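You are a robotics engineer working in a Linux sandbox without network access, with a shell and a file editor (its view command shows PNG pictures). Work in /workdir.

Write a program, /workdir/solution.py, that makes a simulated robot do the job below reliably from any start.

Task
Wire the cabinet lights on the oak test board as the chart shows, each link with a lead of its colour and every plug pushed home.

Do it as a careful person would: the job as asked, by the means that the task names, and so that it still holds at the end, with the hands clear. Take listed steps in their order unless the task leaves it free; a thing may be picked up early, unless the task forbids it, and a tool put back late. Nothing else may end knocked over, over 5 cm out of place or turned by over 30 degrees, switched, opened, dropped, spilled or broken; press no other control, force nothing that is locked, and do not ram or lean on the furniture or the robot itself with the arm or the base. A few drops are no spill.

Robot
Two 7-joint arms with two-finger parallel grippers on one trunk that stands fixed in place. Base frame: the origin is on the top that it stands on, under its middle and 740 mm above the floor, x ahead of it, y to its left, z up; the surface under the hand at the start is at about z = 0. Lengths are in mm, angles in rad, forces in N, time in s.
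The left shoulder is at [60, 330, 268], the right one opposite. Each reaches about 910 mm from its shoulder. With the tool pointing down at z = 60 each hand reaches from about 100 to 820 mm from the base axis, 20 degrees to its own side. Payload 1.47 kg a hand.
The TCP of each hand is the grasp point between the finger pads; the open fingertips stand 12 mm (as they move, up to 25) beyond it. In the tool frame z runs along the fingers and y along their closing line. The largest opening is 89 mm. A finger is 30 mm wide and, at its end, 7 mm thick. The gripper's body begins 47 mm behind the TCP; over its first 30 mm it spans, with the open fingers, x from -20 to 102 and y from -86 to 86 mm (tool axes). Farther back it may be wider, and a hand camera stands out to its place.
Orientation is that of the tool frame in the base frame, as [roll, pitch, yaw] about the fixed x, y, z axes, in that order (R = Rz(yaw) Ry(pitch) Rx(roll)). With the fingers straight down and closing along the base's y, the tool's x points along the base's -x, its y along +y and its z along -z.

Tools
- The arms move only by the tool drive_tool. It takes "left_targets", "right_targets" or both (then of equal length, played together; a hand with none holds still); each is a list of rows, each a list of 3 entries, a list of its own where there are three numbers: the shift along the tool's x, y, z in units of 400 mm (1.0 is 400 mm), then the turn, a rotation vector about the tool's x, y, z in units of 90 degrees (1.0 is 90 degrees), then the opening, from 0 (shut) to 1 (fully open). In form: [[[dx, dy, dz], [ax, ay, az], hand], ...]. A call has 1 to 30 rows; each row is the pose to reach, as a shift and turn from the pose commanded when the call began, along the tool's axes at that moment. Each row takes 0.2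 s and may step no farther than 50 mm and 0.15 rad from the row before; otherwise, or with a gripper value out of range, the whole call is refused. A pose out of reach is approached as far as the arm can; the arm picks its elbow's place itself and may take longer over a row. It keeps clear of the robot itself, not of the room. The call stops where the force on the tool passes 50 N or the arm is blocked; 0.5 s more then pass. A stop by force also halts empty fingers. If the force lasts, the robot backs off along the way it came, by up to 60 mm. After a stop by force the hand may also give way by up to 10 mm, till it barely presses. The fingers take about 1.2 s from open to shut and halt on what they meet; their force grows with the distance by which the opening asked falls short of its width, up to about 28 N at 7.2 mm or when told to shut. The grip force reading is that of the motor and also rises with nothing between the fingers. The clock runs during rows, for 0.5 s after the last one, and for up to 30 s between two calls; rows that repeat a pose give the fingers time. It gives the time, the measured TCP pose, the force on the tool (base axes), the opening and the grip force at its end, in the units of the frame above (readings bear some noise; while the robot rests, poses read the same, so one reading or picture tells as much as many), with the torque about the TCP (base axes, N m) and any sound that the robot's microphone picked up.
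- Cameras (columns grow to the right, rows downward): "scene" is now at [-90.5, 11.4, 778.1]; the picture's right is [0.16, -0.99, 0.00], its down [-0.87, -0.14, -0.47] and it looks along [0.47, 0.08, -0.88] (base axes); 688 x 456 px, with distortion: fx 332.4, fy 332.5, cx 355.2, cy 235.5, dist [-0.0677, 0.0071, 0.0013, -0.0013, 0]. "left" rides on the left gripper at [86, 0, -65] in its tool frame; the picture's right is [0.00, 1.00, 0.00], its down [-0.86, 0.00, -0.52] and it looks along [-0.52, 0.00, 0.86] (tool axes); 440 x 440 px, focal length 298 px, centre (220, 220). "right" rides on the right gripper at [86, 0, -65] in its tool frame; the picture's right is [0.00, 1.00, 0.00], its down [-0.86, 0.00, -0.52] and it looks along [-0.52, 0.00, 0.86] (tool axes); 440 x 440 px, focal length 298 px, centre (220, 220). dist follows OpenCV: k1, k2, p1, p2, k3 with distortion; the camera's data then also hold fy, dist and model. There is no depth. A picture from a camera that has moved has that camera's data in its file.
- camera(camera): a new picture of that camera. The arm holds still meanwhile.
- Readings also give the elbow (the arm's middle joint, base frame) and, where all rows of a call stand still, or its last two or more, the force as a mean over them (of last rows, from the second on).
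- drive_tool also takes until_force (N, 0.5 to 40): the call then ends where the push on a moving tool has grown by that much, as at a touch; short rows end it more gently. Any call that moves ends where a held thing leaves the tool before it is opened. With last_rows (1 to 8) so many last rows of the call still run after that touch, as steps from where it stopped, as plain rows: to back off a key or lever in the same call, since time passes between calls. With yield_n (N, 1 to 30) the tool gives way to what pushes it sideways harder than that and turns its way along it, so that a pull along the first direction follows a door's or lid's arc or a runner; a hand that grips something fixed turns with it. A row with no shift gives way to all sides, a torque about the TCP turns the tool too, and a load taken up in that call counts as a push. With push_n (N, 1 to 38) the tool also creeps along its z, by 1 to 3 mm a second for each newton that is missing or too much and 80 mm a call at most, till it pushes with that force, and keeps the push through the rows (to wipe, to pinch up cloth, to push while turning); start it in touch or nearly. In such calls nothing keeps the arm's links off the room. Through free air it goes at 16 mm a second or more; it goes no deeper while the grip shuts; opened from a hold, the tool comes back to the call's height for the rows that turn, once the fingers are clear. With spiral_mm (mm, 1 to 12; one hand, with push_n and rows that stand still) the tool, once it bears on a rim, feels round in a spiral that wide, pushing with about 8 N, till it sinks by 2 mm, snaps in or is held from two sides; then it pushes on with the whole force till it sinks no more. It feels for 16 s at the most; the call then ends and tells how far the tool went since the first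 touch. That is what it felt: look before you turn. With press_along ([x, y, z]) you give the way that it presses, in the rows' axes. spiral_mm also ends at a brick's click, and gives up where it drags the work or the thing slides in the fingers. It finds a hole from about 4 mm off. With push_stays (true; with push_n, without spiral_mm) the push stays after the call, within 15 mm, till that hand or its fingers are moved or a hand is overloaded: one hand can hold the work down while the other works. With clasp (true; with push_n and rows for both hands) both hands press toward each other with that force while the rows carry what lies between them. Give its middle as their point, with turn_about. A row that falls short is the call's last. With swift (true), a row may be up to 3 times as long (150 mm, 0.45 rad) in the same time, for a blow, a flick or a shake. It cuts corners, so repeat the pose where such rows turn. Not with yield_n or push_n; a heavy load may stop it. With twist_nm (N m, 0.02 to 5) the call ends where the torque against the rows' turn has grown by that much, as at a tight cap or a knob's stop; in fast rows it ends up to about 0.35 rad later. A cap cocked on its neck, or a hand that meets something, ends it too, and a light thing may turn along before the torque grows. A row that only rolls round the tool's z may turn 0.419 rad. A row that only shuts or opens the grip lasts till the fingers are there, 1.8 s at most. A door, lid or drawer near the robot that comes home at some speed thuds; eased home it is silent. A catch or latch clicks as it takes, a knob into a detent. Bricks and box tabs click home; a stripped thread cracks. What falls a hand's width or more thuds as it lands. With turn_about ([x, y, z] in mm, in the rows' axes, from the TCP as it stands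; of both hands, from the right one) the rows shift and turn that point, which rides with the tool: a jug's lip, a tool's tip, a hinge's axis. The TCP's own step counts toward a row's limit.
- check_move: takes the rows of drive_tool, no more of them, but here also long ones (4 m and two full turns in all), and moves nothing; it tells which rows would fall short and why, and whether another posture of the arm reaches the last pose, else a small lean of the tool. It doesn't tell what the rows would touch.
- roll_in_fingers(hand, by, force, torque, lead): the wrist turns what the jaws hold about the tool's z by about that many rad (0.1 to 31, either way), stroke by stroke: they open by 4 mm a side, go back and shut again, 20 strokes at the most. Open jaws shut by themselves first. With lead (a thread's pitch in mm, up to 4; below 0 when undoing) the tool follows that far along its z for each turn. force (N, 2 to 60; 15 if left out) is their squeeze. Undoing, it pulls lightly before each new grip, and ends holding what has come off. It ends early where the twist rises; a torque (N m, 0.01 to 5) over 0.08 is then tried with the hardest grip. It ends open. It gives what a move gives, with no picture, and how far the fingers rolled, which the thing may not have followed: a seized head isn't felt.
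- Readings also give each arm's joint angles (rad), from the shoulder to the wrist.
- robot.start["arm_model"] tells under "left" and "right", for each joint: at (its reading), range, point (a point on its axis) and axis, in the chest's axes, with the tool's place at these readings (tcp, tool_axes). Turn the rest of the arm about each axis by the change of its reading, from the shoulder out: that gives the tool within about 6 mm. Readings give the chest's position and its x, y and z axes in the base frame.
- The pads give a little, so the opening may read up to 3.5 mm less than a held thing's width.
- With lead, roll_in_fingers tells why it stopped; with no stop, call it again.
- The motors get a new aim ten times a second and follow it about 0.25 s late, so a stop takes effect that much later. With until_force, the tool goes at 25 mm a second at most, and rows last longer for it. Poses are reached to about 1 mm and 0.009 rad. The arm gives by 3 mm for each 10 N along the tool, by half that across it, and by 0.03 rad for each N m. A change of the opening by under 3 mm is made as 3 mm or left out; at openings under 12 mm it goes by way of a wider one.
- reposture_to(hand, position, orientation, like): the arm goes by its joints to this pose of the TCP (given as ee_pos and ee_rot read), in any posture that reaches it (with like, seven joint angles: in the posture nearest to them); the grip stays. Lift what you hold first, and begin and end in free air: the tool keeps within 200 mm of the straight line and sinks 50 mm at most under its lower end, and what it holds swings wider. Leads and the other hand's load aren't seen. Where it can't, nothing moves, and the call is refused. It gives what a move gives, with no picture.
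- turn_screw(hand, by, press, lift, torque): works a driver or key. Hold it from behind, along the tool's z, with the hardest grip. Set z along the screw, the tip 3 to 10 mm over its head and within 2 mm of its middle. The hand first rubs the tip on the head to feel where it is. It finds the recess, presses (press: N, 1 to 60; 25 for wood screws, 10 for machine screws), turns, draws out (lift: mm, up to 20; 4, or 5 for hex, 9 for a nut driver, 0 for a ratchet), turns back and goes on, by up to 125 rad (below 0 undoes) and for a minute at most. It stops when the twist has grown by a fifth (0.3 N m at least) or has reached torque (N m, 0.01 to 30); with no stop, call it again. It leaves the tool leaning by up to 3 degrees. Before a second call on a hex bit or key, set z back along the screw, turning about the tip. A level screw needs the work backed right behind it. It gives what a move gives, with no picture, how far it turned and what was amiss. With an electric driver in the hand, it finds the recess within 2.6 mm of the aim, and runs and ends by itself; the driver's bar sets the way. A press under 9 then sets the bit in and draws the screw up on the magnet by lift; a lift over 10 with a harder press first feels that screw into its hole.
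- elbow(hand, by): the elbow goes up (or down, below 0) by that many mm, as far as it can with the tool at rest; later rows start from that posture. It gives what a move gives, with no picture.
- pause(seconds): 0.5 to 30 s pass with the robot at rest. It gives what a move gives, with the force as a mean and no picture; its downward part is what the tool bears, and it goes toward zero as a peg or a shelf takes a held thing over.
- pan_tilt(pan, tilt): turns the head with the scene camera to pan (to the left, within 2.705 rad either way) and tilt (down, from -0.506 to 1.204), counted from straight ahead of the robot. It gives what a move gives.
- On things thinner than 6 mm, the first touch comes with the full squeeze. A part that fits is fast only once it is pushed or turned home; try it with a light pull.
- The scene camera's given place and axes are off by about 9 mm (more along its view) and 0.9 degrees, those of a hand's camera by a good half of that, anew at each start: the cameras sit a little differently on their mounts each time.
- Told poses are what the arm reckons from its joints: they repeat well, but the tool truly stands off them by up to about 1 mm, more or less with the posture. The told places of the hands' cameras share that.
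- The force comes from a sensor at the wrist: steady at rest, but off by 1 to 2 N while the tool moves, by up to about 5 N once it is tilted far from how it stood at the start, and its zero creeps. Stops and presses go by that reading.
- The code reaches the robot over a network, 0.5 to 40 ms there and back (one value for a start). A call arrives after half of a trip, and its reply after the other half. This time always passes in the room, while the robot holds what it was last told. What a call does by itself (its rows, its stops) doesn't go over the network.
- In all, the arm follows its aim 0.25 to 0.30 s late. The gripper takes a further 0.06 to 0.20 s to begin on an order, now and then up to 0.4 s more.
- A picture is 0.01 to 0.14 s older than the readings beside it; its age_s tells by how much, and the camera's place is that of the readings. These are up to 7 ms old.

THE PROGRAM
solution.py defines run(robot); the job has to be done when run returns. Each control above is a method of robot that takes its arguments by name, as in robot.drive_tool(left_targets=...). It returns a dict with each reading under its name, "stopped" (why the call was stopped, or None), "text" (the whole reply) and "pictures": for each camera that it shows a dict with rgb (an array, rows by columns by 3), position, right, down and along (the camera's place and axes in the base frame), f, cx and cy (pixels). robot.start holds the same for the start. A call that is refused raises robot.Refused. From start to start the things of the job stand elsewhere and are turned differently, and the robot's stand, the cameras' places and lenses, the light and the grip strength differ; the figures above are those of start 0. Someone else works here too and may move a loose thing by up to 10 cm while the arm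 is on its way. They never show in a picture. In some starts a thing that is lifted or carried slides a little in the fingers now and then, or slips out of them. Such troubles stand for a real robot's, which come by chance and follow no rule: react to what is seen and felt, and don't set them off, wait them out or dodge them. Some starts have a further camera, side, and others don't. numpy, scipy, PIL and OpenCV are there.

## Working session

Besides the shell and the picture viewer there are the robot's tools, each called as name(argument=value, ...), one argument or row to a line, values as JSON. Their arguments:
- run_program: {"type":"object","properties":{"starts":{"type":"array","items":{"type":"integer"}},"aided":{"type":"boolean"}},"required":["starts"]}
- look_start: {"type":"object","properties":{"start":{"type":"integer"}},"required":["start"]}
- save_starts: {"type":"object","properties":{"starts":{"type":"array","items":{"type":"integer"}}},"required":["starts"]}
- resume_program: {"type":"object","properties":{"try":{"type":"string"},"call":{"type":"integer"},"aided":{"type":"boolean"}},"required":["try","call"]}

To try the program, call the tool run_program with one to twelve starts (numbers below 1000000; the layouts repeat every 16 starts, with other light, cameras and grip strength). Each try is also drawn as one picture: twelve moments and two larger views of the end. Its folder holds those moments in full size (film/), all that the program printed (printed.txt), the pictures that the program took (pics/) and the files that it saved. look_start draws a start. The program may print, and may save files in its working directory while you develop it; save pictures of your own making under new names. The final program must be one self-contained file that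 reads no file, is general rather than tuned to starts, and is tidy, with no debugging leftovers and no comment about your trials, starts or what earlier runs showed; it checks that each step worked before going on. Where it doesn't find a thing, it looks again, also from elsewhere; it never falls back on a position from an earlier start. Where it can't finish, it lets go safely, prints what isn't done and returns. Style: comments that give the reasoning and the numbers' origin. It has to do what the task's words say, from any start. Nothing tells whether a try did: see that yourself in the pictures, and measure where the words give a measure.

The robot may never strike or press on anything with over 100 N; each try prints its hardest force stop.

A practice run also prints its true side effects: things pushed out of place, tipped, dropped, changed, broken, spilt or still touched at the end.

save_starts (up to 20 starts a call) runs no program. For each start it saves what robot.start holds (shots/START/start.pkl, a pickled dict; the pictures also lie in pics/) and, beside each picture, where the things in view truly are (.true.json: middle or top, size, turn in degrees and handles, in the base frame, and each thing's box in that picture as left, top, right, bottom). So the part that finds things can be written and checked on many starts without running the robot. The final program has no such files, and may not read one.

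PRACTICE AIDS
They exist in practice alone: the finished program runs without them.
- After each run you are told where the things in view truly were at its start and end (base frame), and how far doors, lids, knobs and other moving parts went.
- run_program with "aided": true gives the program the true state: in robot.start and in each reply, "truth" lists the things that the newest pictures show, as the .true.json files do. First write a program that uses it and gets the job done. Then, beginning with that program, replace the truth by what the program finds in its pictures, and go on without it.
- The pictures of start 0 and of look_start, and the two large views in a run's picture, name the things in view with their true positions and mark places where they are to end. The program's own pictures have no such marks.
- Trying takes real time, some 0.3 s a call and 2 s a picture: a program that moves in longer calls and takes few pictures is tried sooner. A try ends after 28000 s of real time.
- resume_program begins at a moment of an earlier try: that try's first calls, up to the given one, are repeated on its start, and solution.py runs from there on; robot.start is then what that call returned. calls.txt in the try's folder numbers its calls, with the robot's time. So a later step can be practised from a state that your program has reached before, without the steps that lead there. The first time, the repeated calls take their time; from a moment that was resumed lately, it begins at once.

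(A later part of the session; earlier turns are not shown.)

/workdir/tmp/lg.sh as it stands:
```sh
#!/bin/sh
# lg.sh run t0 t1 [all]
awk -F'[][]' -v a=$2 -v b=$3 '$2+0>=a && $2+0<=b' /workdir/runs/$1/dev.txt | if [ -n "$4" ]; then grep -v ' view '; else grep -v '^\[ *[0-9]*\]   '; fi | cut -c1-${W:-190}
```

```bash
cd /workdir; sed -n 1,290p src/p6_job.py
```

```text
# ---------------------------------------------------------------------------
# The job
# ---------------------------------------------------------------------------

HOVER_Z = 115.0       # the TCP's height for a close look: the fingers hide nothing near the plug
CARRY_Z = 80.0        # the fingertips clear the plugs that are in by 12 mm
SURVEY_Z, SURVEY_TILT = 340.0, 0.2        # a picture then spans 560 by 400 mm of the table
HANDS_APART = 320.0   # two grippers side by side take 172 mm, and one may be turned or draw a plug aside
OVER_CORD = 4.7       # fingertips this high pass over a cord and still reach below a plug's axis
PLUG_WIDTHS = 9.5, 14.0                   # what the opening reads on a 13 mm body: the pads give
CORD_WIDTHS = 1.0, 4.5                    # and on a 4 mm cord; on the sleeve it reads up to 8
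BEHIND_BODY = -2 * BODY_HALF - FINGER_HALF - 4        # the TCP's u when the fingers take a seated plug's sleeve
TIPS_AT_SOCKET = SOCKET_Z + FINGER_REACH - BODY_RADIUS        # the TCP's z with the tips just below its axis
MOST_STEPS, MOST_UNTANGLING_MOVES, MOST_PULLS = 80, 12, 4         # twelve plugs, and room for setbacks
# Joint angles with the elbow up. A hand sees the sockets only with its camera
# at the back, near an end of its last joint's range; it works with the camera
# in front, in the middle of that range.
CAMERA_BACK = (1.0, -0.5, -0.7, 2.2, -0.4, 1.5, -2.6)
CAMERA_FRONT = (0.3, -0.8, 0.0, 2.4, 0.0, 1.4, 0.3)


class Job:
    def __init__(self, robot):
        self.arms = Arms(robot)
        self.hands = self.arms.hands
        self.board, self.ends, self.views = None, [], []
        self.failed_grips = []
        self.untangled = {}       # for two leads: how their plugs lay when nothing was left to undo
        self.untangling_moves = []
        self.unpressed, self.doubted = list(SOCKET_V), set()

    @property
    def plugged(self):
        return [end.socket for end in self.ends if end.socket]

    # -- Looking ------------------------------------------------------------

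    def look_from(self, places, axes):
        """A picture from each hand, the left one at the first place. It may fall short: pictures tell their pose."""
        for hand in self.hands:
            hand.asked = Hand.WIDEST
        self.arms.travel({hand: [(np.array(place), axes)] * 2 for hand, place in zip(self.hands, places)}, leeway=15.0)
        if min(hand.opening for hand in self.hands) < Hand.WIDEST - 3:
            self.arms.set_fingers(self.hands, Hand.WIDEST)
        return [hand.look() for hand in self.hands]

    def calibrate(self):
        """Fit both cameras' mounts, with light wood behind the black fingers."""
        for x, y, tilt in ((320.0, 200.0, 0.5), (300.0, 280.0, 0.5), (270.0, 180.0, 0.3)):
            poses = {hand: (np.array([x, hand.side * y, 250.0]), tool_axes(np.pi, tilt)) for hand in self.hands}
            for hand in self.hands:
                if (np.abs(hand.joints - CAMERA_BACK)[[2, 6]] > (0.7, 1.5)).any():
                    hand.take_posture(*poses[hand], CAMERA_BACK)
            self.arms.travel({hand: [pose] for hand, pose in poses.items()})
            shots = {hand: [] for hand in self.hands}
            for opening in (27.0, 53.0, Hand.WIDEST):
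                self.arms.set_fingers(self.hands, opening)
                for hand in self.hands:
                    shots[hand].append((hand.picture(), hand.opening))
            if min([hand.calibrate(shots[hand]) for hand in self.hands]) > 0.7:
                return

    def locate_board(self):
        """Find the board from high up, then let each hand sight its sockets from near."""
        views = []
        for x, y, spread, u in ((383, 0, 230, -33), (420, 0, 160, -22), (330, 120, 170, -45), (330, -120, 170, -27)):
            views += self.look_from([(x, y + spread, 320.0), (x, y - spread, 320.0)], tool_axes(np.pi, 0.3))
            board = find_board(views)
            if board and self.sight_sockets(board, u):
                return
        raise Setback("the board wasn't found")

    def sight_sockets(self, board, u):
        """Look at the modules' fronts from left to right: the left elbow folds inward only at the last stop."""
        stops = [self.look_from([at_height(board.point(u, v), 95.0) for v in pair],
                                tool_axes(board.yaw + np.pi, -0.3))
                 for pair in ((336.0, -40.0), (175.0, -173.0), (20.0, -350.0))]
        # The two arms reckon the same place up to 3 mm apart, so each keeps its own.
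        self.board = fit_board(sum(stops, []), board, 18.0, 3.5)
        for hand, views in zip(self.hands, zip(*stops)):
            hand.board = self.board and fit_board(views, self.board, 4.0, 2.5)
        return all(hand.board for hand in self.hands)

    def straighten(self, hand, place, axes):
        """Take an arm to a pose by its joints, if its elbow or wrist has wandered off.

        Straight moves would swing such an elbow far out, and a wall may be there.
        """
        if (np.abs(hand.joints - CAMERA_FRONT)[[2, 4, 6]] > (0.55, 0.8, 1.5)).any():
            if hand.place[2] < 170.0:         # on this way the tool may sink by 50 mm
                hand.travel((at_height(hand.place[:2], 170.0), hand.axes))
            hand.take_posture(place, axes, CAMERA_FRONT)

    def survey(self):
        """Look over the table, and from further places while a plug or socket isn't seen."""
        self.views, axes = [], tool_axes(0.0, SURVEY_TILT)
        for u, v, spread in ((-156, -10, 225), (-156, 130, 250), (-156, -100, 250), (-120, 0, 165)):
            places = [at_height(self.board.point(u, v + hand.side * spread), SURVEY_Z) for hand in self.hands]
            for hand, place in sorted(zip(self.hands, places), key=lambda p: p[0].side * p[0].place[1]):
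                self.straighten(hand, place, axes)
            self.views += [paint(view, self.board) for view in self.look_from(places, axes)]
            all_seen = self.check_sockets()
            found = {colour: distinct([plug for view in self.views
                                       for plug in find_plugs(view, self.board, colour, self.plugged)])
                     for colour in COLOURS}
            wanted = {colour: sum(c == colour and name not in self.plugged
                                  for name, c in SOCKET_COLOUR.items()) for colour in COLOURS}
            # Two cords side by side can score up to 0.7.
            if all_seen and all(sum(plug.score > 0.75 for plug in found[c]) >= wanted[c] for c in COLOURS):
                break
        for colour in COLOURS:
            ends, plugs = [end for end in self.ends if end.colour == colour], found[colour][:wanted[colour] + 1]
            if ends:
                follow(self.views, ends, plugs)
            elif len(plugs) >= wanted[colour]:
                self.ends += pair_up(self.views, plugs, wanted[colour])
            else:
                raise Setback(f"a {colour} plug wasn't found")

    def check_sockets(self):
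        """Strike off plugs that have left their sockets. Gives whether all were in view."""
        filled = {end: socket_filled(self.views, self.board, end.socket) for end in self.ends if end.socket}
        for end, seen in filled.items():
            if seen is False:
                print(f"The plug has come out of {end.socket}.")
                end.socket = None
        return None not in filled.values()

    def hand_for(self, *places):
        return self.hands[int(np.mean(places, 0)[1] < 0)]

    def go_over(self, hand, pose, places):
        """Take a hand to a pose, and the other out of its way to some places."""
        idle = self.hands[hand is self.hands[0]]
        aside = idle.place
        aside[1] = idle.side * max(idle.side * aside[1], HANDS_APART - min(hand.side * p[1] for p in places))
        self.arms.travel({hand: [pose] * 2, idle: [(aside, idle.axes)]})

    def hover(self, *places):
        """Bring the nearer hand over the first of the places where it is to work."""
        hand = self.hand_for(*places)
        hand.asked = BODY_OPENING
        u, v = self.board.uv(places[0])
        # 80 mm from the modules, the camera looks down their fronts.
        pose = at_height(self.board.point(min(u - 15.0, -80.0), v), HOVER_Z), tool_axes(self.board.yaw)
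        self.go_over(hand, pose, places)
        return hand

    def look_round(self, xy):
        """Near pictures of a place from the right, the left, behind and before it."""
        hand, views = self.hand_for(xy), []
        for dx, dy, tilt in ((30, -90, 0.0), (30, 90, 0.0), (-50, 0, 0.0), (90, 0, -0.2)):
            pose = at_height(xy + [dx, dy], 170.0), tool_axes(0.0, tilt)
            if not cramped(pose[0], 150.0) and hand.reaches(pose):
                self.go_over(hand, pose, [pose[0]])
                views.append(paint(hand.look(), self.board))
        return views

    def look_closely(self, hand, end):
        """Place an end's plug anew from near. Gives the picture."""
        view = paint(hand.look(), self.board)
        plug = fit_plug(view, end.colour, end.plug.xy, end.plug.yaw + np.linspace(-0.3, 0.3, 5))
        if plug.score < 0.5:
            raise Setback("the plug isn't where it was")
        shifts = np.array(list(itertools.product(np.arange(-7.0, 7.1, 0.5), repeat=2)))
        plug.xy += outline_shift(view, plug, end.cord, plug.xy, shifts)
        end.plug = plug
        return view

    # -- Taking hold --------------------------------------------------------

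    def hindrance(self, views, end, grip, margin=1.0):
        if blocked(self.board, self.ends, grip) or lies_by_plug(self.ends, end, grip):
            return np.inf
        failures = sum(np.linalg.norm(grip.xy - xy) < 8 for xy in self.failed_grips)
        return clutter(views, self.board, self.ends, end, grip, margin) + 300 * failures + 15 * cramped(grip.xy)

    def proper_grips(self, views, end):
        """The grips from which an end's plug can be pushed home, with what speaks against each."""
        grips = {}
        for along, askew in itertools.product((GRIP_AT, GRIP_AT - 3, GRIP_AT - 6), (0, 0.2, -0.2, 0.4, -0.4)):
            grip = body_grip(end.plug, along, askew)
            grips[grip] = (np.inf if grip.backwards
                           else self.hindrance(views, end, grip) + 15 * (GRIP_AT - along) + 300 * abs(askew))
        return grips

    def best_in_reach(self, hand, grips):
        """Of grips with their costs, the cheapest that a hand can make from where it hovers."""
        for grip in sorted(grips, key=grips.get)[:6]:
            if grips[grip] < np.inf and hand.reaches(*[(at_height(grip.xy, z), tool_axes(grip.hand_yaw))
                                                       for z in (CARRY_Z, FINGER_REACH)]):
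                return grip
        return None

    def come_down(self, hand, end, grip):
        """Set the fingertips down lightly on both sides of a lead. Gives how high over the table they stand.

        A last picture, with the lead just under the fingertips, centres them on it.
        """
        axes = tool_axes(grip.hand_yaw)
        hand.asked = grip.opening
        hand.travel((at_height(grip.xy, CARRY_Z + 10), axes), (at_height(grip.xy, FINGER_REACH + 21), axes), step=30.0)
        sideways = np.outer(np.arange(-9.0, 9.1, 0.5), heading(grip.yaw)[1])
        grip.xy = grip.xy + outline_shift(hand.look(), end.plug, end.cord, grip.xy, sideways)
        heights = np.r_[np.arange(18.0, 5.0, -3), np.arange(4.5, -4.1, -1.2)]
        hand.feel([(at_height(grip.xy, FINGER_REACH + z), axes) for z in heights], 3.0)
        return hand.place[2] - FINGER_REACH

    def take_plug(self, hand, end, grip):
        """Shut the fingers on a plug's body. Gives the TCP's height over its axis.

        With a cord under a fingertip or caught beside the plug, they take it
        by its upper part instead, just over the cord.
        """
        height = self.come_down(hand, end, grip)
        if height < 2.0:
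            hand.set_fingers(0.0)
            if hand.opening < PLUG_WIDTHS[1]:
                return self.require_plug(hand)
            hand.set_fingers(grip.opening)
        if height < OVER_CORD + 1.0:
            hand.travel((at_height(hand.place[:2], FINGER_REACH + OVER_CORD), hand.axes))
            hand.set_fingers(0.0)
            if hand.opening < PLUG_WIDTHS[1]:
                return self.require_plug(hand) - 1.0      # it may lie on the cord
        end.pinned = True
        raise Setback("something lies over the plug")

    def require_plug(self, hand):
        if hand.opening < PLUG_WIDTHS[0]:
            raise Setback("the fingers have no plug between them")
        return hand.place[2] - BODY_RADIUS

    def let_go(self, hand, opening=BODY_OPENING):
        hand.set_fingers(opening)
        hand.rise(HOVER_Z)

    # -- Making room --------------------------------------------------------

    def slack(self, end, grip, xy):
        """How much cord is to spare towards the other end, with this grip at a place."""
        rest = CORD_LENGTH + SLEEVE_END + grip.along
        return rest - np.linalg.norm(xy - end.other.plug.point(-SLEEVE_END)) - 2 * SOCKET_Z

    def free_spot(self, hand, end, grip):
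        """A free patch of the table near the hand, for the plug in it."""
        yaw = self.board.yaw if not grip.backwards else grip.yaw - np.sign(grip.yaw) * np.pi / 2
        spots = [Plug(end.colour, self.board.point(u, self.board.uv(hand.place)[1] + dv), yaw)
                 for u in (-70.0, -90.0, -115.0, -140.0, -170.0, -200.0) for dv in np.arange(-90.0, 91, 15)]

        def cost(spot):
            crowd = min(self.hindrance(self.views, end, body_grip(spot), 7.0), 2000)
            xy = spot.point(grip.along)
            taut = max(-self.slack(end, grip, xy), 0)
            return crowd + 20 * taut + 0.7 * np.linalg.norm(xy - hand.place[:2]) + 100 * cramped(xy)

        return min(spots, key=cost)

    def lay_down(self, hand, end, grip, spot, z):
        """Carry the plug in the hand to a spot at the height z, and lay it there.

        A plug that hangs by its cord is lowered with the hand backing away, so that it trails.
        """
        xy, axes = spot.point(grip.along), tool_axes(spot.yaw + np.pi * grip.backwards)
        end.plug = spot
        hand.draw((at_height(hand.place[:2], z), hand.axes),
                  (at_height(spot.point(max(grip.along, -SLEEVE_END)), z), axes),
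                  (at_height(xy, FINGER_REACH + 12), axes))
        hand.feel([(at_height(xy, FINGER_REACH + h), axes) for h in np.arange(10.0, -0.1, -2)], 3.0)
        self.let_go(hand, grip.opening)

    def best_pull(self, end, grip, longest):
        """The shift of a grip, back along its lead or somewhat aside, that frees the plug most."""
        def cost(length, turn, shift):
            xy = grip.xy + shift
            if self.slack(end, grip, xy) < 0 or blocked(self.board, self.ends, Grip(xy, grip.yaw, grip.opening, 0)):
                return np.inf
            way = [body_grip(Plug(end.colour, end.plug.xy + share * shift, end.plug.yaw)) for share in (0.5, 1.0)]
            crowd = sum(min(self.hindrance(self.views, end, stop, 5.0), 600) for stop in way) / 2
            return crowd - 6 * length + 150 * abs(turn) + 50 * cramped(xy)

        pulls = [(length, turn, -length * heading(grip.yaw + turn)[0])
                 for length in np.linspace(15.0, longest, 6) for turn in np.arange(-1.5, 1.6, 0.5)]
        best = min(pulls, key=lambda pull: cost(*pull))
        return best[2] * (cost(*best) < np.inf)

    def pull_clear(self, hand, end, views):
        """Draw a plug out from where it can't be gripped, by its tail, its sleeve or its cord."""
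```

```bash
cd /workdir; sed -n 290,560p src/p6_job.py
```

```text
        """Draw a plug out from where it can't be gripped, by its tail, its sleeve or its cord."""
        plug = end.plug
        end.pulls, end.pinned = end.pulls + 1, False
        grips = [body_grip(plug, along) for along in (-18.0, -23.0)] + cord_grips(plug, end.cord)
        grip = self.best_in_reach(hand, {grip: 3 * self.hindrance(views, end, grip) - 0.5 * grip.along
                                         for grip in grips})
        if grip is None:
            raise Setback("there is no room to take the lead anywhere")
        self.failed_grips.append(grip.xy)
        near_plug = grip.along > -SLEEVE_END - FINGER_HALF - 5
        if self.come_down(hand, end, grip) > (OVER_CORD + 1.0 if near_plug else 2.0):
            raise Setback("the fingers came down on something")
        hand.set_fingers(0.0)
        if not CORD_WIDTHS[0] < hand.opening < (PLUG_WIDTHS if near_plug else CORD_WIDTHS)[1]:
            raise Setback("the fingers haven't the lead alone")
        rigid = hand.opening > CORD_WIDTHS[1]
        if not rigid and end.pulls % 2 == 0:
            # Drawn along the table, two plugs that are caught stay together. Hanging, it comes down on top.
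            hanging = BODY_HALF + PIN_LENGTH[end.colour] - grip.along
            self.lay_down(hand, end, grip, self.free_spot(hand, end, grip), FINGER_REACH + hanging)
            return
        shift = self.best_pull(end, grip, 35.0 if rigid else 65.0 + 15 * min(end.setbacks, 3))
        start, axes = hand.place, hand.axes
        hand.draw((start + [0, 0, 5.0], axes), (start + np.r_[shift, 5.0], axes))
        plug.xy = plug.xy + shift
        if rigid:
            self.lay_down(hand, end, grip, self.free_spot(hand, end, grip), FINGER_REACH + 21)
        else:
            self.let_go(hand, grip.opening)

    def untangling_move(self, wiring):
        """An end and a spot for it, if two loose leads are hooked or on the wrong sides of each other."""
        loose = [end for end in leads_of(self.ends) if not end.socket and not end.other.socket]
        for a, b in itertools.combinations(loose, 2):
            plugs = np.array([end.plug.xy for end in (a, a.other, b, b.other)])
            known = np.abs(plugs - self.untangled.get((a, b), np.inf)).max() < 20.0
            if known or not touching(a, b) or len(self.untangling_moves) >= MOST_UNTANGLING_MOVES:
                continue
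            near = np.argsort(distance_to_course(a.cord, b.cord))[:12]
            views = self.look_round((a.cord[near].min(0) + a.cord[near].max(0)) / 2)
            move = len(views) > 1 and unweave(a, b, crossings(cord_profile(views, a), cord_profile(views, b)), wiring)
            if move:
                end, over = move
                moved, spot = swing(self.board, self.ends, end,
                                    [(other.leg(), -np.sign(gap(end.leg(), other.leg()))) for other in over])
                if self.untangling_moves.count((moved, move)) < 2:        # what twice didn't help won't a third time
                    self.untangling_moves.append((moved, move))
                    return moved, spot
            self.untangled[a, b] = plugs
        return None

    # -- Plugging in --------------------------------------------------------

    def move_plug(self, end, socket, spot):
        """Take an end's plug to its socket, or to a spot on the table if one is given."""
        hand = self.hover(end.plug.xy, spot.xy if spot else self.board.socket(socket))
        views = [self.look_closely(hand, end)] + self.views
        grip = None if end.pinned else self.best_in_reach(hand, self.proper_grips(views, end))
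        if grip is None:
            self.pull_clear(hand, end, views)
            return
        over_axis = self.take_plug(hand, end, grip)
        if spot:
            # Beside its plugged partner it goes low, not to snare cords; else high, to clear other plugs.
            end.parked = bool(end.other.socket)
            self.lay_down(hand, end, grip, spot, FINGER_REACH + 21 if end.parked else CARRY_Z)
            return
        self.carry(hand, end, socket, grip, over_axis)
        self.plug_in(hand, end, socket, grip)

    def carry(self, hand, end, socket, grip, over_axis):
        """Bring the pin 8 mm before its socket, by a low way in front of the plugs that are in."""
        board, v = hand.board, SOCKET_V[socket]
        axes = tool_axes(board.yaw)
        touch = grip.along - BODY_HALF - PIN_LENGTH[end.colour]
        u, v_here = board.uv(hand.place)
        try:
            hand.draw((at_height(hand.place[:2], CARRY_Z), hand.axes),
                      (at_height(board.point(min(u, -70.0), v_here + np.clip(v - v_here, -20, 20)), CARRY_Z), hand.axes),
                      (at_height(board.point(-70.0, v), CARRY_Z), axes),
                      (at_height(board.point(touch - 8, v), SOCKET_Z + over_axis), axes))
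        finally:
            end.plug = Plug(end.colour, hand.place[:2], board.yaw)
        self.require_plug(hand)

    def plug_in(self, hand, end, socket, grip):
        """Feel the pin to the module, find the hole and push till the plug snaps in."""
        board, snaps, unloaded = hand.board, self.arms.snaps, hand.reading("force")
        home = at_height(board.point(grip.along - BODY_HALF + 2, SOCKET_V[socket]), hand.place[2])
        hand.feel_to(home, tool_axes(board.yaw), 1.2, 3.0)
        touched = hand.place
        # A red plug's thick pin is tight all the way in: the search would go on circling in the hole.
        if not (end.colour == "red" and hand.ease_in(unloaded)):
            hand.find_hole()
            if self.arms.snaps == snaps and (hand.place - touched)[:2] @ board.into < 4.0:
                self.draw_back(hand, end, grip)
                raise Setback("the pin didn't find its hole")
        end.socket, end.snapped = socket, self.arms.snaps > snaps
        end.plug = Plug(end.colour, self.board.point(-BODY_HALF, SOCKET_V[socket]), self.board.yaw)
        if not end.snapped:                   # the smooth body has slid in the fingers
            self.press(hand, end)
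        self.let_go(hand)
        if not end.snapped:
            raise Setback("the plug didn't snap in")

    def straddle(self, hand, socket, u, z):
        """Feel the open fingers down on both sides of a plug that is in, till the TCP is at z."""
        hand.feel_to(at_height(hand.board.point(u, SOCKET_V[socket]), z), tool_axes(hand.board.yaw), 6.0, 4.0)
        if hand.place[2] > TIPS_AT_SOCKET + 2.0 or hand.board.uv(hand.place)[0] > u + 4.0:
            raise Setback(f"the fingers met something before {socket}")

    def press(self, hand, end):
        """Push a plug that stands in its socket by its sleeve: the fingers can't slide past the body.

        With the TCP on the plug's axis, the push doesn't tip the hand.
        """
        snaps = self.arms.snaps
        for u in (BEHIND_BODY, BEHIND_BODY - 6, BEHIND_BODY - 12):
            if hand.asked == 0.0:
                hand.set_fingers(CORD_OPENING + 2)
            self.straddle(hand, end.socket, u, SOCKET_Z + 3.0)
            hand.set_fingers(0.0)
            if hand.opening < PLUG_WIDTHS[0]:
                break
            # Its body is here, so it stands out; unless the board's place is off, so once is enough.
            if end.socket not in self.doubted:
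                self.doubted.add(end.socket)
                end.snapped = False
        if hand.opening < CORD_WIDTHS[0]:
            socket, end.socket = end.socket, None
            raise Setback(f"there is no plug in {socket}")
        hand.push_straight()
        end.snapped |= self.arms.snaps > snaps

    def draw_back(self, hand, end, grip):
        """Draw the plug in the hand straight out from a module, and lay it on the table."""
        hand.travel((hand.place - np.r_[25 * hand.board.into, 0], hand.axes), step=5.0)
        hand.draw((at_height(hand.board.point(-75.0, hand.board.uv(hand.place)[1]), CARRY_Z), hand.axes))
        self.lay_down(hand, end, grip, self.free_spot(hand, end, grip), CARRY_Z)

    # -- Checking -----------------------------------------------------------

    def over_socket(self, socket, u):
        """Bring the nearer hand over a plug that is in."""
        hand = self.hand_for(self.board.socket(socket))
        hand.asked = BODY_OPENING
        xy = hand.board.point(u, SOCKET_V[socket])
        self.go_over(hand, (at_height(xy, CARRY_Z), tool_axes(hand.board.yaw)), [xy])
        return hand

    def unplug(self, end):
        grip = body_grip(end.plug)
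        hand = self.over_socket(end.socket, grip.along - BODY_HALF)
        self.straddle(hand, end.socket, grip.along - BODY_HALF, TIPS_AT_SOCKET)
        hand.set_fingers(0.0)
        end.socket = None
        self.require_plug(hand)
        self.draw_back(hand, end, grip)

    def press_all(self):
        """A tug on its cord can slip a plug out of its catch without a sound, so each gets a last push."""
        while self.unpressed:
            pops, end = self.arms.pops, next(end for end in self.ends if end.socket == self.unpressed[0])
            hand = self.over_socket(end.socket, BEHIND_BODY)
            self.press(hand, end)
            self.let_go(hand)
            if self.arms.pops > pops:
                self.unpressed = list(SOCKET_V)
                raise Setback("a plug was heard to come out")
            self.unpressed.pop(0)

    def joined_as_thought(self):
        """Trace the cords between the sockets, and where in doubt again from near."""
        for colour in COLOURS:
            ends = [end for end in self.ends if end.colour == colour]
            if retrace(self.views, ends):
                near = self.look_round(np.vstack([end.cord for end in ends]).mean(0))
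                for a, b, cord in retrace(near + self.views, ends):
                    a.join(b, cord)
        wiring = best_wiring(self.board, self.ends)
        return all(end.socket == wiring[end] for end in self.ends)

    # -- The whole ----------------------------------------------------------

    def to_unplug(self, wiring):
        """A plugged end that has to come out again, if any."""
        for end in self.ends:
            if end.socket and (not end.snapped or end.socket != wiring[end]):
                print(f"The plug in {end.socket} is {'the wrong one' if end.snapped else 'not home'}.")
                return end
            cover = not end.socket and end.pulls >= MOST_PULLS and lies_over(self.ends, end)
            if cover:
                print(f"The cord from {cover.socket} lies over a plug that won't come free.")
                end.pulls, end.setbacks, cover.setbacks = 0, 0, cover.setbacks + 2      # the freed one goes first
                return cover
        return None

    def move_next(self, wiring):
        hindered = {end: min(min(self.proper_grips(self.views, end).values()) / 800 + end.pinned, 0.6)
                    for end in self.ends if not end.socket}
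        end, spot = self.untangling_move(wiring) or next_move(self.board, self.ends, wiring, hindered)
        try:
            self.move_plug(end, wiring[end], spot)
        except Setback as setback:
            end.setbacks += 1
            raise Setback(f"{wiring[end]}: {setback}")

    def step(self):
        """Look over the table and do the next thing. Gives whether all is done."""
        self.survey()
        if all(end.socket and end.snapped for end in self.ends) and self.joined_as_thought():
            done = not self.unpressed
            self.press_all()
            return done
        self.unpressed = list(SOCKET_V)
        wiring = best_wiring(self.board, self.ends)
        wrong = self.to_unplug(wiring)
        if wrong:
            self.unplug(wrong)
        else:
            self.move_next(wiring)
        for end in self.ends:                 # what lay over a plug may have gone with that move
            end.pinned = False
        return False

    def clear_hands(self):
        """Put down what a hand holds, in front of the board, and lift the hands above any cord."""
        for hand in self.hands:
            if hand.asked == 0.0 and hand.opening > CORD_WIDTHS[0]:
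                u, v = self.board.uv(hand.place)
                xy = self.board.point(min(u, -65.0), v)
                hand.feel(hand.course([(at_height(xy, z), hand.axes) for z in (hand.place[2], FINGER_REACH)], 5.0), 5.0)
            if hand.place[2] < HOVER_Z - 5:
                self.let_go(hand, max(BODY_OPENING, min(hand.opening + 6, Hand.WIDEST)))
                hand.rise(SOCKET_Z + CORD_LENGTH / 2)

    def work(self):
        for _ in range(MOST_STEPS):
            try:
                if not all(hand.board for hand in self.hands):
                    self.calibrate()
                    self.locate_board()
                if self.step():
                    print("All links are plugged as the chart shows.")
                    return
            except (Setback, ValueError, IndexError) as setback:      # the latter two: pictures that made no sense
                print(f"Setback: {setback}.")
                with contextlib.suppress(Setback):
                    self.clear_hands()
        empty = [socket for socket in SOCKET_V if socket not in self.plugged]
        print("Not done. " + ("Sockets still empty: " if empty else "Plugs not checked: ")
              + ", ".join(empty or self.unpressed or SOCKET_V) + ".")


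def run(robot):
    Job(robot).work()
```

```bash
cd /workdir; cat runs/036_start250/printed.txt | tail -30; W=230 tmp/lg.sh 036_start250 0 2000; cat tmp/rv.py
```

```text
Setback: SPLITTER 3: something lies over the plug.
Setback: SPLITTER 2: the fingers came down on something.
Setback: SPLITTER 2: something lies over the plug.
Setback: SPLITTER 2: the fingers haven't the lead alone.
The plug in SPLITTER 2 is not home.
All links are plugged as the chart shows.
plugged 12 surveys 39 t 1332 real 2253
[    6] CAL left 0.97 [-5.023, 0.12, 4.279, 0.007, 0.009, -0.009, -0.312]
[    6] CAL right 0.89 [3.386, 1.231, 3.69, 0.009, 0.012, -0.003, -0.174]
[   14] BOARD True [489.4, -64.1] [([487.5, -65.4], -0.2), ([486.3, -65.7], -0.07)]
[   16] REPOSTURE left [0.3, -0.7, 0.2, 2.3, 0.1, 1.3, 0.5] None
[   20] REPOSTURE right [0.2, -0.9, -0.1, 2.5, -0.1, 1.4, 0.2] None
[   25] SURVEY 0 y0(444,241,-37|1.24) y1(407,194,-38|1.21) r2(464,-57,25|1.28) r3(438,-3,25|1.25) r4(435,69,8|1.23) r5(427,128,8|1.16) b6(415,-120,15|1.34) b7(433,-181,13|1.19) b8(388,-421,-28|1.27) b9(441,-365,-24|1.25) b10(457,-
[   36] CROSSINGS [400.0, -428.0, 6.0] [470.0, -281.0, 6.0] 119 120 [(32, 50, True), (43, 63, False), (74, 81, True), (94, 28, True)]
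[   36] UNWEAVE ('b9', ['b10'])
[   36] MOVE b11 -> PARK call 41
[   38] CLOSE [427.6, -233.4] 24.6 1.22 hindrance 0.0
[   42] DOWN right [420.1, -236.3] 24.6 along -8.0 open 23 height -0.4
[   44] TOOK over 18.1 opening 12.9
[   56] LAID [418.1, -215.2]
[   58] SURVEY 1 y0(444,241,-38|1.24) y1(407,194,-38|1.20) r2(463,-57,25|1.28) r3(439,-2,25|1.25) r4(435,69,8|1.23) r5(427,128,8|1.17) b6(415,-120,13|1.30) b7(433,-181,14|1.20) b8(388,-421,-29|1.27) b9(440,-365,-26|1.25) b10(457,-
[   68] CROSSINGS [400.0, -428.0, 6.0] [470.0, -281.0, 6.0] 119 119 [(31, 49, True), (43, 62, False), (74, 80, True), (95, 28, True)]
[   68] UNWEAVE ('b9', ['b10'])
[   68] MOVE b9 -> PARK call 67
[   70] CLOSE [438.0, -364.0] -26.3 1.27 hindrance 0.0
[   74] DOWN right [430.4, -361.4] -26.3 along -8.0 open 23 height -0.5
[   76] TOOK over 18.0 opening 12.3
[   91] LAID [442.8, -256.3]
[   93] SURVEY 2 y0(444,241,-37|1.24) y1(407,194,-38|1.21) r2(463,-57,25|1.28) r3(438,-3,25|1.26) r4(435,69,8|1.22) r5(427,128,8|1.17) b6(415,-120,14|1.31) b7(433,-181,13|1.22) b8(388,-421,-29|1.28) b9(444,-255,6|1.16) b10(457,-28
[  103] CROSSINGS [401.0, -428.0, 6.0] [470.0, -281.0, 6.0] 119 119 [(31, 48, True), (42, 62, False), (88, 91, True)]
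[  103] UNWEAVE ('b9', ['b11'])
[  103] MOVE b7 -> PARK call 93
[  105] CLOSE [431.9, -179.9] 11.3 1.26 hindrance 0.0
[  109] DOWN right [424.0, -181.0] 11.3 along -8.0 open 23 height 3.0
[  111] TOOK over 21.6 opening 12.9
[  123] LAID [402.9, -155.6]
[  125] SURVEY 3 y0(444,241,-37|1.24) y1(407,194,-38|1.20) r2(463,-57,25|1.27) r3(438,-3,25|1.26) r4(435,69,8|1.23) r5(427,128,8|1.16) b6(415,-120,15|1.35) b7(405,-158,26|1.15) b8(388,-421,-29|1.24) b9(444,-255,6|1.18) b10(457,-28
[  135] CROSSINGS [400.0, -428.0, 6.0] [470.0, -281.0, 6.0] 119 119 [(31, 48, True), (42, 62, False), (88, 91, True)]
[  135] UNWEAVE ('b9', ['b11'])
[  135] MOVE b9 -> PARK call 120
[  138] CLOSE [441.6, -254.1] 7.4 1.18 hindrance 0.0
[  142] DOWN right [433.6, -254.6] 7.4 along -8.0 open 23 height -0.4
[  143] TOOK over 18.0 opening 12.9
[  157] LAID [425.0, -179.5]
[  159] SURVEY 4 y0(444,241,-37|1.25) y1(407,194,-38|1.20) r2(463,-57,25|1.27) r3(438,-2,25|1.25) r4(435,69,8|1.24) r5(427,128,8|1.16) b6(414,-120,15|1.34) b7(404,-158,26|1.19) b8(389,-420,-33|1.26) b9(427,-180,25|1.21) b10(458,-2
[  169] CROSSINGS [402.0, -428.0, 6.0] [471.0, -280.0, 6.0] 120 119 [(30, 47, True), (44, 65, False)]
[  169] UNWEAVE None
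[  169] MOVE r4 -> DIMMER IN call 146
[  171] CLOSE [435.2, 69.2] 8.1 1.24 hindrance 0.0
[  175] DOWN left [427.4, 67.6] 8.1 along -8.0 open 23 height 0.3
[  177] TOOK over 18.8 opening 12.9
[  197] PLUGGED DIMMER IN left
[  199] SURVEY 5 y0(444,242,-37|1.24) y1(407,194,-37|1.21) r2(464,-57,25|1.28) r3(438,-2,25|1.26) r5(427,131,6|1.17) b6(415,-120,14|1.30) b7(405,-157,27|1.15) b8(390,-421,-33|1.25) b9(428,-180,26|1.21) b10(457,-287,25|1.20) b11(42
[  199] MOVE r3 -> DIMMER OUT call 171
[  205] CLOSE [438.3, -3.5] 25.4 1.21 hindrance 0.0
[  210] DOWN left [430.9, -6.5] 25.4 along -8.0 open 23 height 0.1
[  211] TOOK over 18.6 opening 12.9
[  234] PLUGGED DIMMER OUT left
[  236] SURVEY 6 y0(443,242,-37|1.24) y1(406,194,-38|1.20) r2(464,-57,16|1.27) r5(427,131,6|1.16) b6(415,-120,15|1.34) b7(405,-157,27|1.19) b8(390,-421,-33|1.24) b9(428,-180,25|1.22) b10(457,-287,25|1.20) b11(420,-218,30|1.18)
[  236] MOVE b8 -> SINK IN call 198
[  241] CLOSE [387.0, -419.6] -31.7 1.27 hindrance 0.0
[  246] DOWN right [379.7, -416.2] -31.7 along -8.0 open 23 height -0.2
[  248] TOOK over 18.3 opening 12.9
[  265] PLUGGED SINK IN right
[  266] REPOSTURE right [0.2, -0.9, -0.1, 2.5, -0.1, 1.4, 0.2] None
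[  270] SURVEY 7 y0(444,241,-37|1.25) y1(407,194,-37|1.21) r2(464,-57,16|1.27) r5(427,131,6|1.16) b6(415,-121,15|1.35) b7(405,-158,26|1.21) b9(423,-186,45|1.22) b10(456,-286,25|1.18) b11(422,-220,38|1.18)
[  270] MOVE b10 -> WINDOW IN call 216
[  275] CLOSE [454.9, -286.1] 26.8 1.12 hindrance 0.0
[  280] DOWN right [447.1, -288.4] 26.8 along -8.0 open 23 height -0.3
[  281] TOOK over 18.3 opening 12.9
[  300] PLUGGED WINDOW IN right
[  302] SURVEY 8 y0(444,241,-37|1.24) y1(407,194,-38|1.21) r2(464,-57,16|1.27) r5(427,131,5|1.17) b6(414,-121,15|1.34) b7(405,-157,26|1.19) b9(409,-203,57|1.21) b11(413,-236,41|1.18)
[  302] MOVE y0 -> SENSOR OUT call 231
[  308] CLOSE [443.4, 241.9] -38.7 1.31 hindrance 0.0
[  312] DOWN left [437.2, 246.9] -38.7 along -8.0 open 23 height 0.1
[  314] TOOK over 18.5 opening 12.9
[  332] PLUGGED SENSOR OUT left
[  334] SURVEY 9 y1(406,193,-38|1.19) r2(464,-57,17|1.26) r5(427,131,6|1.15) b6(415,-120,15|1.35) b7(404,-158,26|1.18) b9(410,-203,58|1.18) b11(413,-236,41|1.18)
[  334] MOVE r2 -> PARK call 246
[  340] CLOSE [466.9, -57.9] 16.4 1.04 hindrance 11.25
[  344] DOWN right [459.2, -60.2] 16.4 along -8.0 open 23 height -0.7
[  346] TOOK over 17.8 opening 12.9
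[  356] LAID [439.2, -27.4]
[  358] SURVEY 10 y1(407,193,-38|1.20) r2(440,-26,0|1.26) r5(427,132,5|1.17) b6(415,-120,14|1.34) b7(405,-158,26|1.20) b9(410,-203,56|1.19) b11(414,-236,41|1.17)
[  358] MOVE b6 -> HOB IN call 260
[  364] CLOSE [416.7, -121.9] 13.6 1.26 hindrance 0.0
[  368] DOWN right [408.7, -122.8] 13.6 along -8.0 open 23 height 3.1
[  369] TOOK over 21.7 opening 12.9
[  387] PLUGGED HOB IN right
[  389] SURVEY 11 y1(406,194,-37|1.20) r2(440,-26,0|1.28) r5(427,132,6|1.16) b7(425,-166,-12|1.10) b9(409,-206,55|1.07) b11(414,-237,41|1.17)
[  389] MOVE y1 -> PARK call 276
[  394] CLOSE [405.9, 194.0] -38.6 1.29 hindrance 0.0
[  399] DOWN left [399.3, 198.6] -38.6 along -8.0 open 23 height 0.1
[  401] TOOK over 18.7 opening 12.9
[  414] LAID [440.7, 293.6]
[  416] SURVEY 12 y1(443,295,0|1.17) r2(440,-26,0|1.28) r5(427,132,5|1.15) b7(425,-166,-13|1.09) b9(409,-205,56|1.06) b11(413,-237,41|1.17)
[  416] MOVE r5 -> DRIVER OUT call 290
[  421] CLOSE [426.5, 131.7] 5.4 1.24 hindrance 0.0
[  425] DOWN left [418.5, 130.9] 5.4 along -8.0 open 23 height 0.1
[  426] TOOK over 18.6 opening 12.3
[  450] PLUGGED DRIVER OUT left
[  452] SURVEY 13 y1(443,295,0|1.17) r2(440,-26,0|1.28) b7(425,-166,-13|1.10) b9(409,-205,56|1.07) b11(414,-237,41|1.17)
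[  452] MOVE y1 -> DIMMER SENSOR call 317
[  457] CLOSE [441.8, 294.4] 0.9 1.26 hindrance 0.0
[  461] DOWN left [433.8, 294.8] 0.9 along -8.0 open 23 height 0.0
[  462] TOOK over 18.5 opening 12.9
[  484] PLUGGED DIMMER SENSOR left
[  486] SURVEY 14 r2(440,-26,1|1.28) b7(425,-166,-13|1.10) b9(409,-205,56|1.07) b11(414,-236,41|1.18)
[  486] MOVE b7 -> PARK call 332
[  490] CLOSE [424.7, -164.4] -12.7 1.23 hindrance 0.0
[  494] DOWN right [416.8, -163.1] -12.7 along -8.0 open 23 height 3.2
[  496] TOOK over 22.1 opening 12.3
[  507] LAID [438.9, -110.4]
[  509] SURVEY 15 r2(440,-27,0|1.28) b7(438,-109,0|1.34) b9(409,-202,58|1.18) b11(415,-237,43|1.19)
[  509] MOVE b11 -> SPLITTER 3 call 347
[  514] CLOSE [413.2, -237.0] 43.6 1.08 hindrance 999
[  518] DOWN right [406.2, -241.7] 55.0 along -8.0 open 29 height 7.9
[  518] PRINT Setback: SPLITTER 3: something lies over the plug.
[  530] SURVEY 16 r2(440,-27,0|1.28) b7(438,-109,0|1.33) b9(408,-202,57|1.17) b11(415,-237,43|1.18)
[  530] MOVE b9 -> PARK call 359
[  535] CLOSE [406.4, -201.3] 56.0 1.05 hindrance 33.75
[  540] DOWN right [401.1, -207.4] 56.0 along -8.0 open 23 height 2.1
[  542] TOOK over 22.8 opening 12.0
[  559] LAID [437.4, -425.4]
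[  563] SURVEY 17 r2(440,-27,0|1.28) b7(436,-109,0|1.32) b9(450,-345,30|1.03) b11(440,-326,51|1.07)
[  563] MOVE b7 -> SPLITTER 1 call 377
[  569] CLOSE [438.7, -109.7] 0.9 1.23 hindrance 0.0
[  573] DOWN right [430.7, -109.8] 0.9 along -8.0 open 23 height -0.4
[  574] TOOK over 18.2 opening 12.9
[  593] PLUGGED SPLITTER 1 right
[  594] REPOSTURE right [0.2, -0.9, -0.1, 2.5, -0.1, 1.4, 0.2] None
[  600] SURVEY 18 r2(440,-27,0|1.27) b9(450,-345,30|1.06) b11(440,-326,51|1.06)
[  600] MOVE r2 -> SPLITTER IN call 397
[  606] CLOSE [442.3, -26.9] 1.7 1.19 hindrance 0.0
[  610] DOWN right [434.3, -27.6] 1.7 along -8.0 open 23 height -0.9
[  611] TOOK over 17.7 opening 12.9
[  637] PLUGGED SPLITTER IN right
[  642] SURVEY 19 b9(449,-344,29|1.03) b11(440,-326,51|1.05)
[  642] MOVE b9 -> SPLITTER 2 call 426
[  648] CLOSE [448.0, -348.2] 24.3 0.88 hindrance 999
[  648] PULL CLEAR
[  653] DOWN right [286.3, -452.7] 54.7 along -196.0 open 16 height 3.3
[  653] PRINT Setback: SPLITTER 2: the fingers came down on something.
[  663] REPOSTURE right [0.2, -0.9, -0.1, 2.5, -0.1, 1.4, 0.2] None
[  669] SURVEY 20 b9(450,-344,28|1.04) b11(441,-325,51|1.04)
[  669] MOVE b11 -> SPLITTER 3 call 442
[  675] CLOSE [438.5, -328.0] 48.7 0.97 hindrance 999
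[  675] PULL CLEAR
[  682] DOWN right [311.0, -464.8] 106.6 along -200.0 open 16 height -0.1
[  683] PULL [78.1, 17.4]
[  693] REPOSTURE right [0.2, -0.9, -0.1, 2.5, -0.1, 1.4, 0.2] None
[  707] SURVEY 21 b9(463,-283,45|1.04) b11(516,-310,48|0.00)
[  707] MOVE b9 -> SPLITTER 2 call 466
[  715] CLOSE [461.5, -283.6] 45.0 1.04 hindrance 999
[  718] DOWN right [450.8, -291.6] 22.1 along -14.0 open 34 height 7.6
[  718] PRINT Setback: SPLITTER 2: something lies over the plug.
[  730] SURVEY 22 b9(462,-282,43|1.03) b11(343,-452,-6|0.79)
[  730] MOVE b9 -> SPLITTER 2 call 478
[  735] CLOSE [460.9, -283.8] 44.1 1.04 hindrance 999
[  735] PULL CLEAR
[  740] DOWN right [411.7, -327.4] 34.8 along -68.0 open 16 height -0.5
[  741] PRINT Setback: SPLITTER 2: the fingers haven't the lead alone.
[  754] SURVEY 23 b9(463,-282,46|1.03) b11(463,-301,19|0.94)
[  754] MOVE b9 -> SPLITTER 2 call 492
[  759] CLOSE [460.3, -283.1] 47.3 1.04 hindrance 999
[  759] PULL CLEAR
[  764] DOWN right [295.4, -397.0] 47.8 along -204.0 open 16 height 3.2
[  764] PRINT Setback: SPLITTER 2: the fingers came down on something.
[  776] SURVEY 24 b9(463,-282,47|1.04) b11(468,-297,-103|0.82)
[  776] MOVE b9 -> SPLITTER 2 call 504
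[  781] CLOSE [461.5, -283.9] 45.6 1.04 hindrance 999
[  781] PULL CLEAR
[  786] DOWN right [425.8, -318.0] 40.8 along -52.0 open 16 height -0.4
[  803] LAID [415.9, -317.8]
[  805] SURVEY 25 b9(417,-307,17|0.92) b11(412,-290,46|1.02)
[  805] MOVE b11 -> PARK call 518
[  809] CLOSE [410.8, -289.7] 44.1 0.98 hindrance 999
[  809] PULL CLEAR
[  814] DOWN right [289.9, -434.3] 121.9 along -200.0 open 16 height 3.6
[  814] PRINT Setback: SPLITTER 3: the fingers came down on something.
[  827] SURVEY 26 b9(416,-309,18|0.92) b11(411,-291,47|1.02)
[  827] MOVE b11 -> PARK call 530
[  831] CLOSE [409.7, -291.9] 47.9 0.97 hindrance 999
[  831] PULL CLEAR
[  837] DOWN right [376.2, -324.4] 42.1 along -48.0 open 16 height -0.4
[  838] PULL [-70.4, -63.7]
[  852] SURVEY 27 b9(332,-333,80|1.03) b11(345,-344,57|0.84)
[  852] MOVE b11 -> SPLITTER 3 call 546
[  858] CLOSE [348.9, -349.4] 54.6 0.87 hindrance 999
[  858] PULL CLEAR
[  863] DOWN right [317.2, -508.8] 153.4 along -188.0 open 16 height -0.4
[  872] PRINT Setback: SPLITTER 3: the lead couldn't be taken there.
[  889] SURVEY 28 b9(325,-335,78|0.84) b11(306,-327,103|1.06)
[  889] MOVE b11 -> SPLITTER 3 call 562
[  894] CLOSE [305.2, -327.0] 103.3 1.07 hindrance 999
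[  894] PULL CLEAR
[  898] DOWN right [309.2, -505.6] 136.7 along -184.0 open 16 height 3.4
[  898] PRINT Setback: SPLITTER 3: the fingers came down on something.
[  910] SURVEY 29 b9(325,-337,77|0.89) b11(306,-329,103|1.06)
[  910] MOVE b11 -> PARK call 574
[  915] CLOSE [305.9, -330.5] 97.3 1.05 hindrance 999
[  915] PULL CLEAR
[  920] DOWN right [327.0, -514.5] 165.6 along -200.0 open 16 height -0.3
[  929] PRINT Setback: SPLITTER 3: the lead couldn't be taken there.
[  945] SURVEY 30 b9(319,-340,75|0.87) b11(300,-333,101|1.05)
[  945] MOVE b9 -> SPLITTER 2 call 590
[  949] CLOSE [319.5, -343.8] 69.0 0.83 hindrance 999
[  949] PULL CLEAR
[  956] DOWN right [285.8, -524.8] 89.6 along -188.0 open 16 height -0.1
[  957] PULL [76.2, -49.7]
[  968] REPOSTURE right [0.2, -0.9, -0.1, 2.5, -0.1, 1.4, 0.2] None
[  973] SURVEY 31 b9(335,-394,90|0.89) b11(313,-390,120|1.08)
[  973] MOVE b11 -> SPLITTER 3 call 605
[  977] CLOSE [311.4, -390.9] 119.1 1.11 hindrance 999
[  977] PULL CLEAR
[  983] DOWN right [371.4, -551.0] 164.7 along -180.0 open 16 height -0.3
[  984] PULL [36.5, 103.8]
[  996] SURVEY 32 b9(284,-322,134|1.08) b11(303,-319,106|0.98)
[  996] MOVE b11 -> SPLITTER 3 call 618
[ 1000] CLOSE [302.6, -320.3] 110.2 0.97 hindrance 999
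[ 1000] PULL CLEAR
[ 1007] DOWN right [307.8, -356.1] 106.4 along -36.0 open 16 height 1.9
[ 1008] PULL [33.6, -9.8]
[ 1022] LAID [370.7, -365.6]
[ 1024] SURVEY 33 b9(328,-300,89|1.17) b11(373,-340,21|1.20)
[ 1024] MOVE b11 -> SPLITTER 3 call 633
[ 1029] CLOSE [371.7, -341.0] 20.4 1.19 hindrance 0.0
[ 1034] DOWN right [364.0, -343.3] 20.4 along -8.0 open 23 height -0.1
[ 1035] TOOK over 18.5 opening 12.3
[ 1054] PLUGGED SPLITTER 3 right
[ 1056] SURVEY 34 b9(413,-218,104|1.21)
[ 1056] MOVE b9 -> SPLITTER 2 call 648
[ 1060] CLOSE [411.9, -217.8] 95.0 0.98 hindrance 38.25
[ 1067] DOWN right [412.1, -225.8] 95.0 along -8.0 open 23 height -0.4
[ 1068] TOOK over 18.0 opening 12.0
[ 1089] PRESSED SPLITTER 2 right u -47.9 opening 7.3 
[ 1095] PRINT Setback: SPLITTER 2: the plug didn't snap in.
[ 1097] SURVEY 35 
[ 1097] PRINT The plug in SPLITTER 2 is not home.
[ 1097] UNPLUG SPLITTER 2
[ 1118] LAID [416.2, -239.2]
[ 1120] SURVEY 36 b9(419,-236,13|1.24)
[ 1120] MOVE b9 -> SPLITTER 2 call 680
[ 1125] CLOSE [417.6, -235.4] 11.3 1.24 hindrance 0.0
[ 1129] DOWN right [409.7, -236.5] 11.3 along -8.0 open 23 height -0.3
[ 1130] TOOK over 18.1 opening 12.0
[ 1146] PLUGGED SPLITTER 2 right
[ 1148] SURVEY 37 
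[ 1162] PRESSED SENSOR OUT left u -48.2 opening 5.9 
[ 1177] PRESSED DRIVER OUT left u -47.4 opening 6.4 
[ 1192] PRESSED DIMMER SENSOR left u -47.6 opening 5.9 
[ 1206] PRESSED DIMMER IN left u -47.5 opening 5.9 
[ 1221] PRESSED DIMMER OUT left u -47.6 opening 5.9 
[ 1237] PRESSED HOB IN right u -47.3 opening 5.6 
[ 1251] PRESSED SPLITTER IN right u -48.0 opening 5.6 
[ 1266] PRESSED SPLITTER 1 right u -47.0 opening 5.6 
[ 1280] PRESSED SPLITTER 2 right u -47.3 opening 5.6 
[ 1295] PRESSED SPLITTER 3 right u -46.9 opening 5.9 
[ 1309] PRESSED WINDOW IN right u -47.1 opening 5.9 
[ 1324] PRESSED SINK IN right u -46.9 opening 5.9 
[ 1332] SURVEY 38 
[ 1332] PRINT All links are plugged as the chart shows.
import pickle,glob,sys
for f in sorted(glob.glob('/workdir/src/p[1-4]_*.py')): exec(open(f).read())
def save(n,im): cv2.imwrite('/workdir/tmp/'+n+'.png',np.clip(im,0,255).astype(np.uint8)[...,::-1] if im.ndim==3 else np.clip(im,0,255).astype(np.uint8))
def loadrun(r): return pickle.load(open(glob.glob('/workdir/runs/'+r+'/dev.pkl')[0],'rb'))
def mkview(d):
    v=View(d['rgb'],d['place'],d['axes'],d['lens']); v.free=d['free'].astype(np.float32); v.d=d; return v
def ortho(D,k,y0=None,y1=None,step=1.3,draw=True):
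    S=D['states'][k]; b=Board(*S['board']); V=[mkview(D['views'][j]) for j in S['views']]
    if y0 is None: y0,y1=b.origin[1]+480,b.origin[1]-480
    x0=b.origin[0]+40
    X,Y=np.meshgrid(np.arange(x0,x0-360,-step),np.arange(y0,y1,-step),indexing='ij'); P=at_height(np.stack([X,Y],-1),4.)
    im=np.zeros(P.shape,np.float32); near=np.full(X.shape,np.inf)
    for v in V:
        a,f=v.look_up(P); d=np.linalg.norm(P-v.place,axis=-1); m=f&(d<near); im[m]=a[m]; near[m]=d[m]
    px=lambda q:np.c_[(y0-q[:,1])/step,(x0-q[:,0])/step].round().astype(np.int32)
    if draw:
        for i,e in enumerate(S['ends']):
            if e['other']>i: cv2.polylines(im,[px(e['cord'])],False,[(0,255,255),(255,0,255),(255,255,255)][i%3],1)
            if not e['socket']: cv2.putText(im,str(i),tuple(map(int,px(e['xy'][None])[0]+[7,0])),0,0.45,(0,0,255),1)
    cv2.putText(im,'%d t%d'%(k,S['t']),(5,im.shape[0]-8),0,0.6,(0,0,255),2)
    return im
def grid(T,n):
    T=list(T)
    while len(T)%n: T.append(0*T[0])
    return np.vstack([np.hstack(T[k:k+n]) for k in range(0,len(T),n)])
if __name__=='__main__':
    D=loadrun(sys.argv[1]); ks=eval(sys.argv[2]); yy=eval(sys.argv[3]) if len(sys.argv)>3 else (None,None)
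    T=[ortho(D,k,*yy,draw=len(sys.argv)<5) for k in ks]
    save('a',grid(T,max(1,min(len(T),1600//T[0].shape[1]))))
```

```bash
cd /workdir; python3 tmp/rv.py 036_start250 '[0,4,8,15,16,17,19,25,33,34,37,38]' '(-50,-560)' nodraw; ls runs/036_start250 runs/036_start250/film
```

```text
runs/036_start250:
calls.txt
dev.pkl
dev.txt
film
film.png
pics
printed.txt
solution.py

runs/036_start250/film:
00_0s.png
01_38s.png
02_91s.png
03_131s.png
04_217s.png
05_307s.png
06_481s.png
07_658s.png
08_809s.png
09_949s.png
10_1170s.png
11_1332s.png
```

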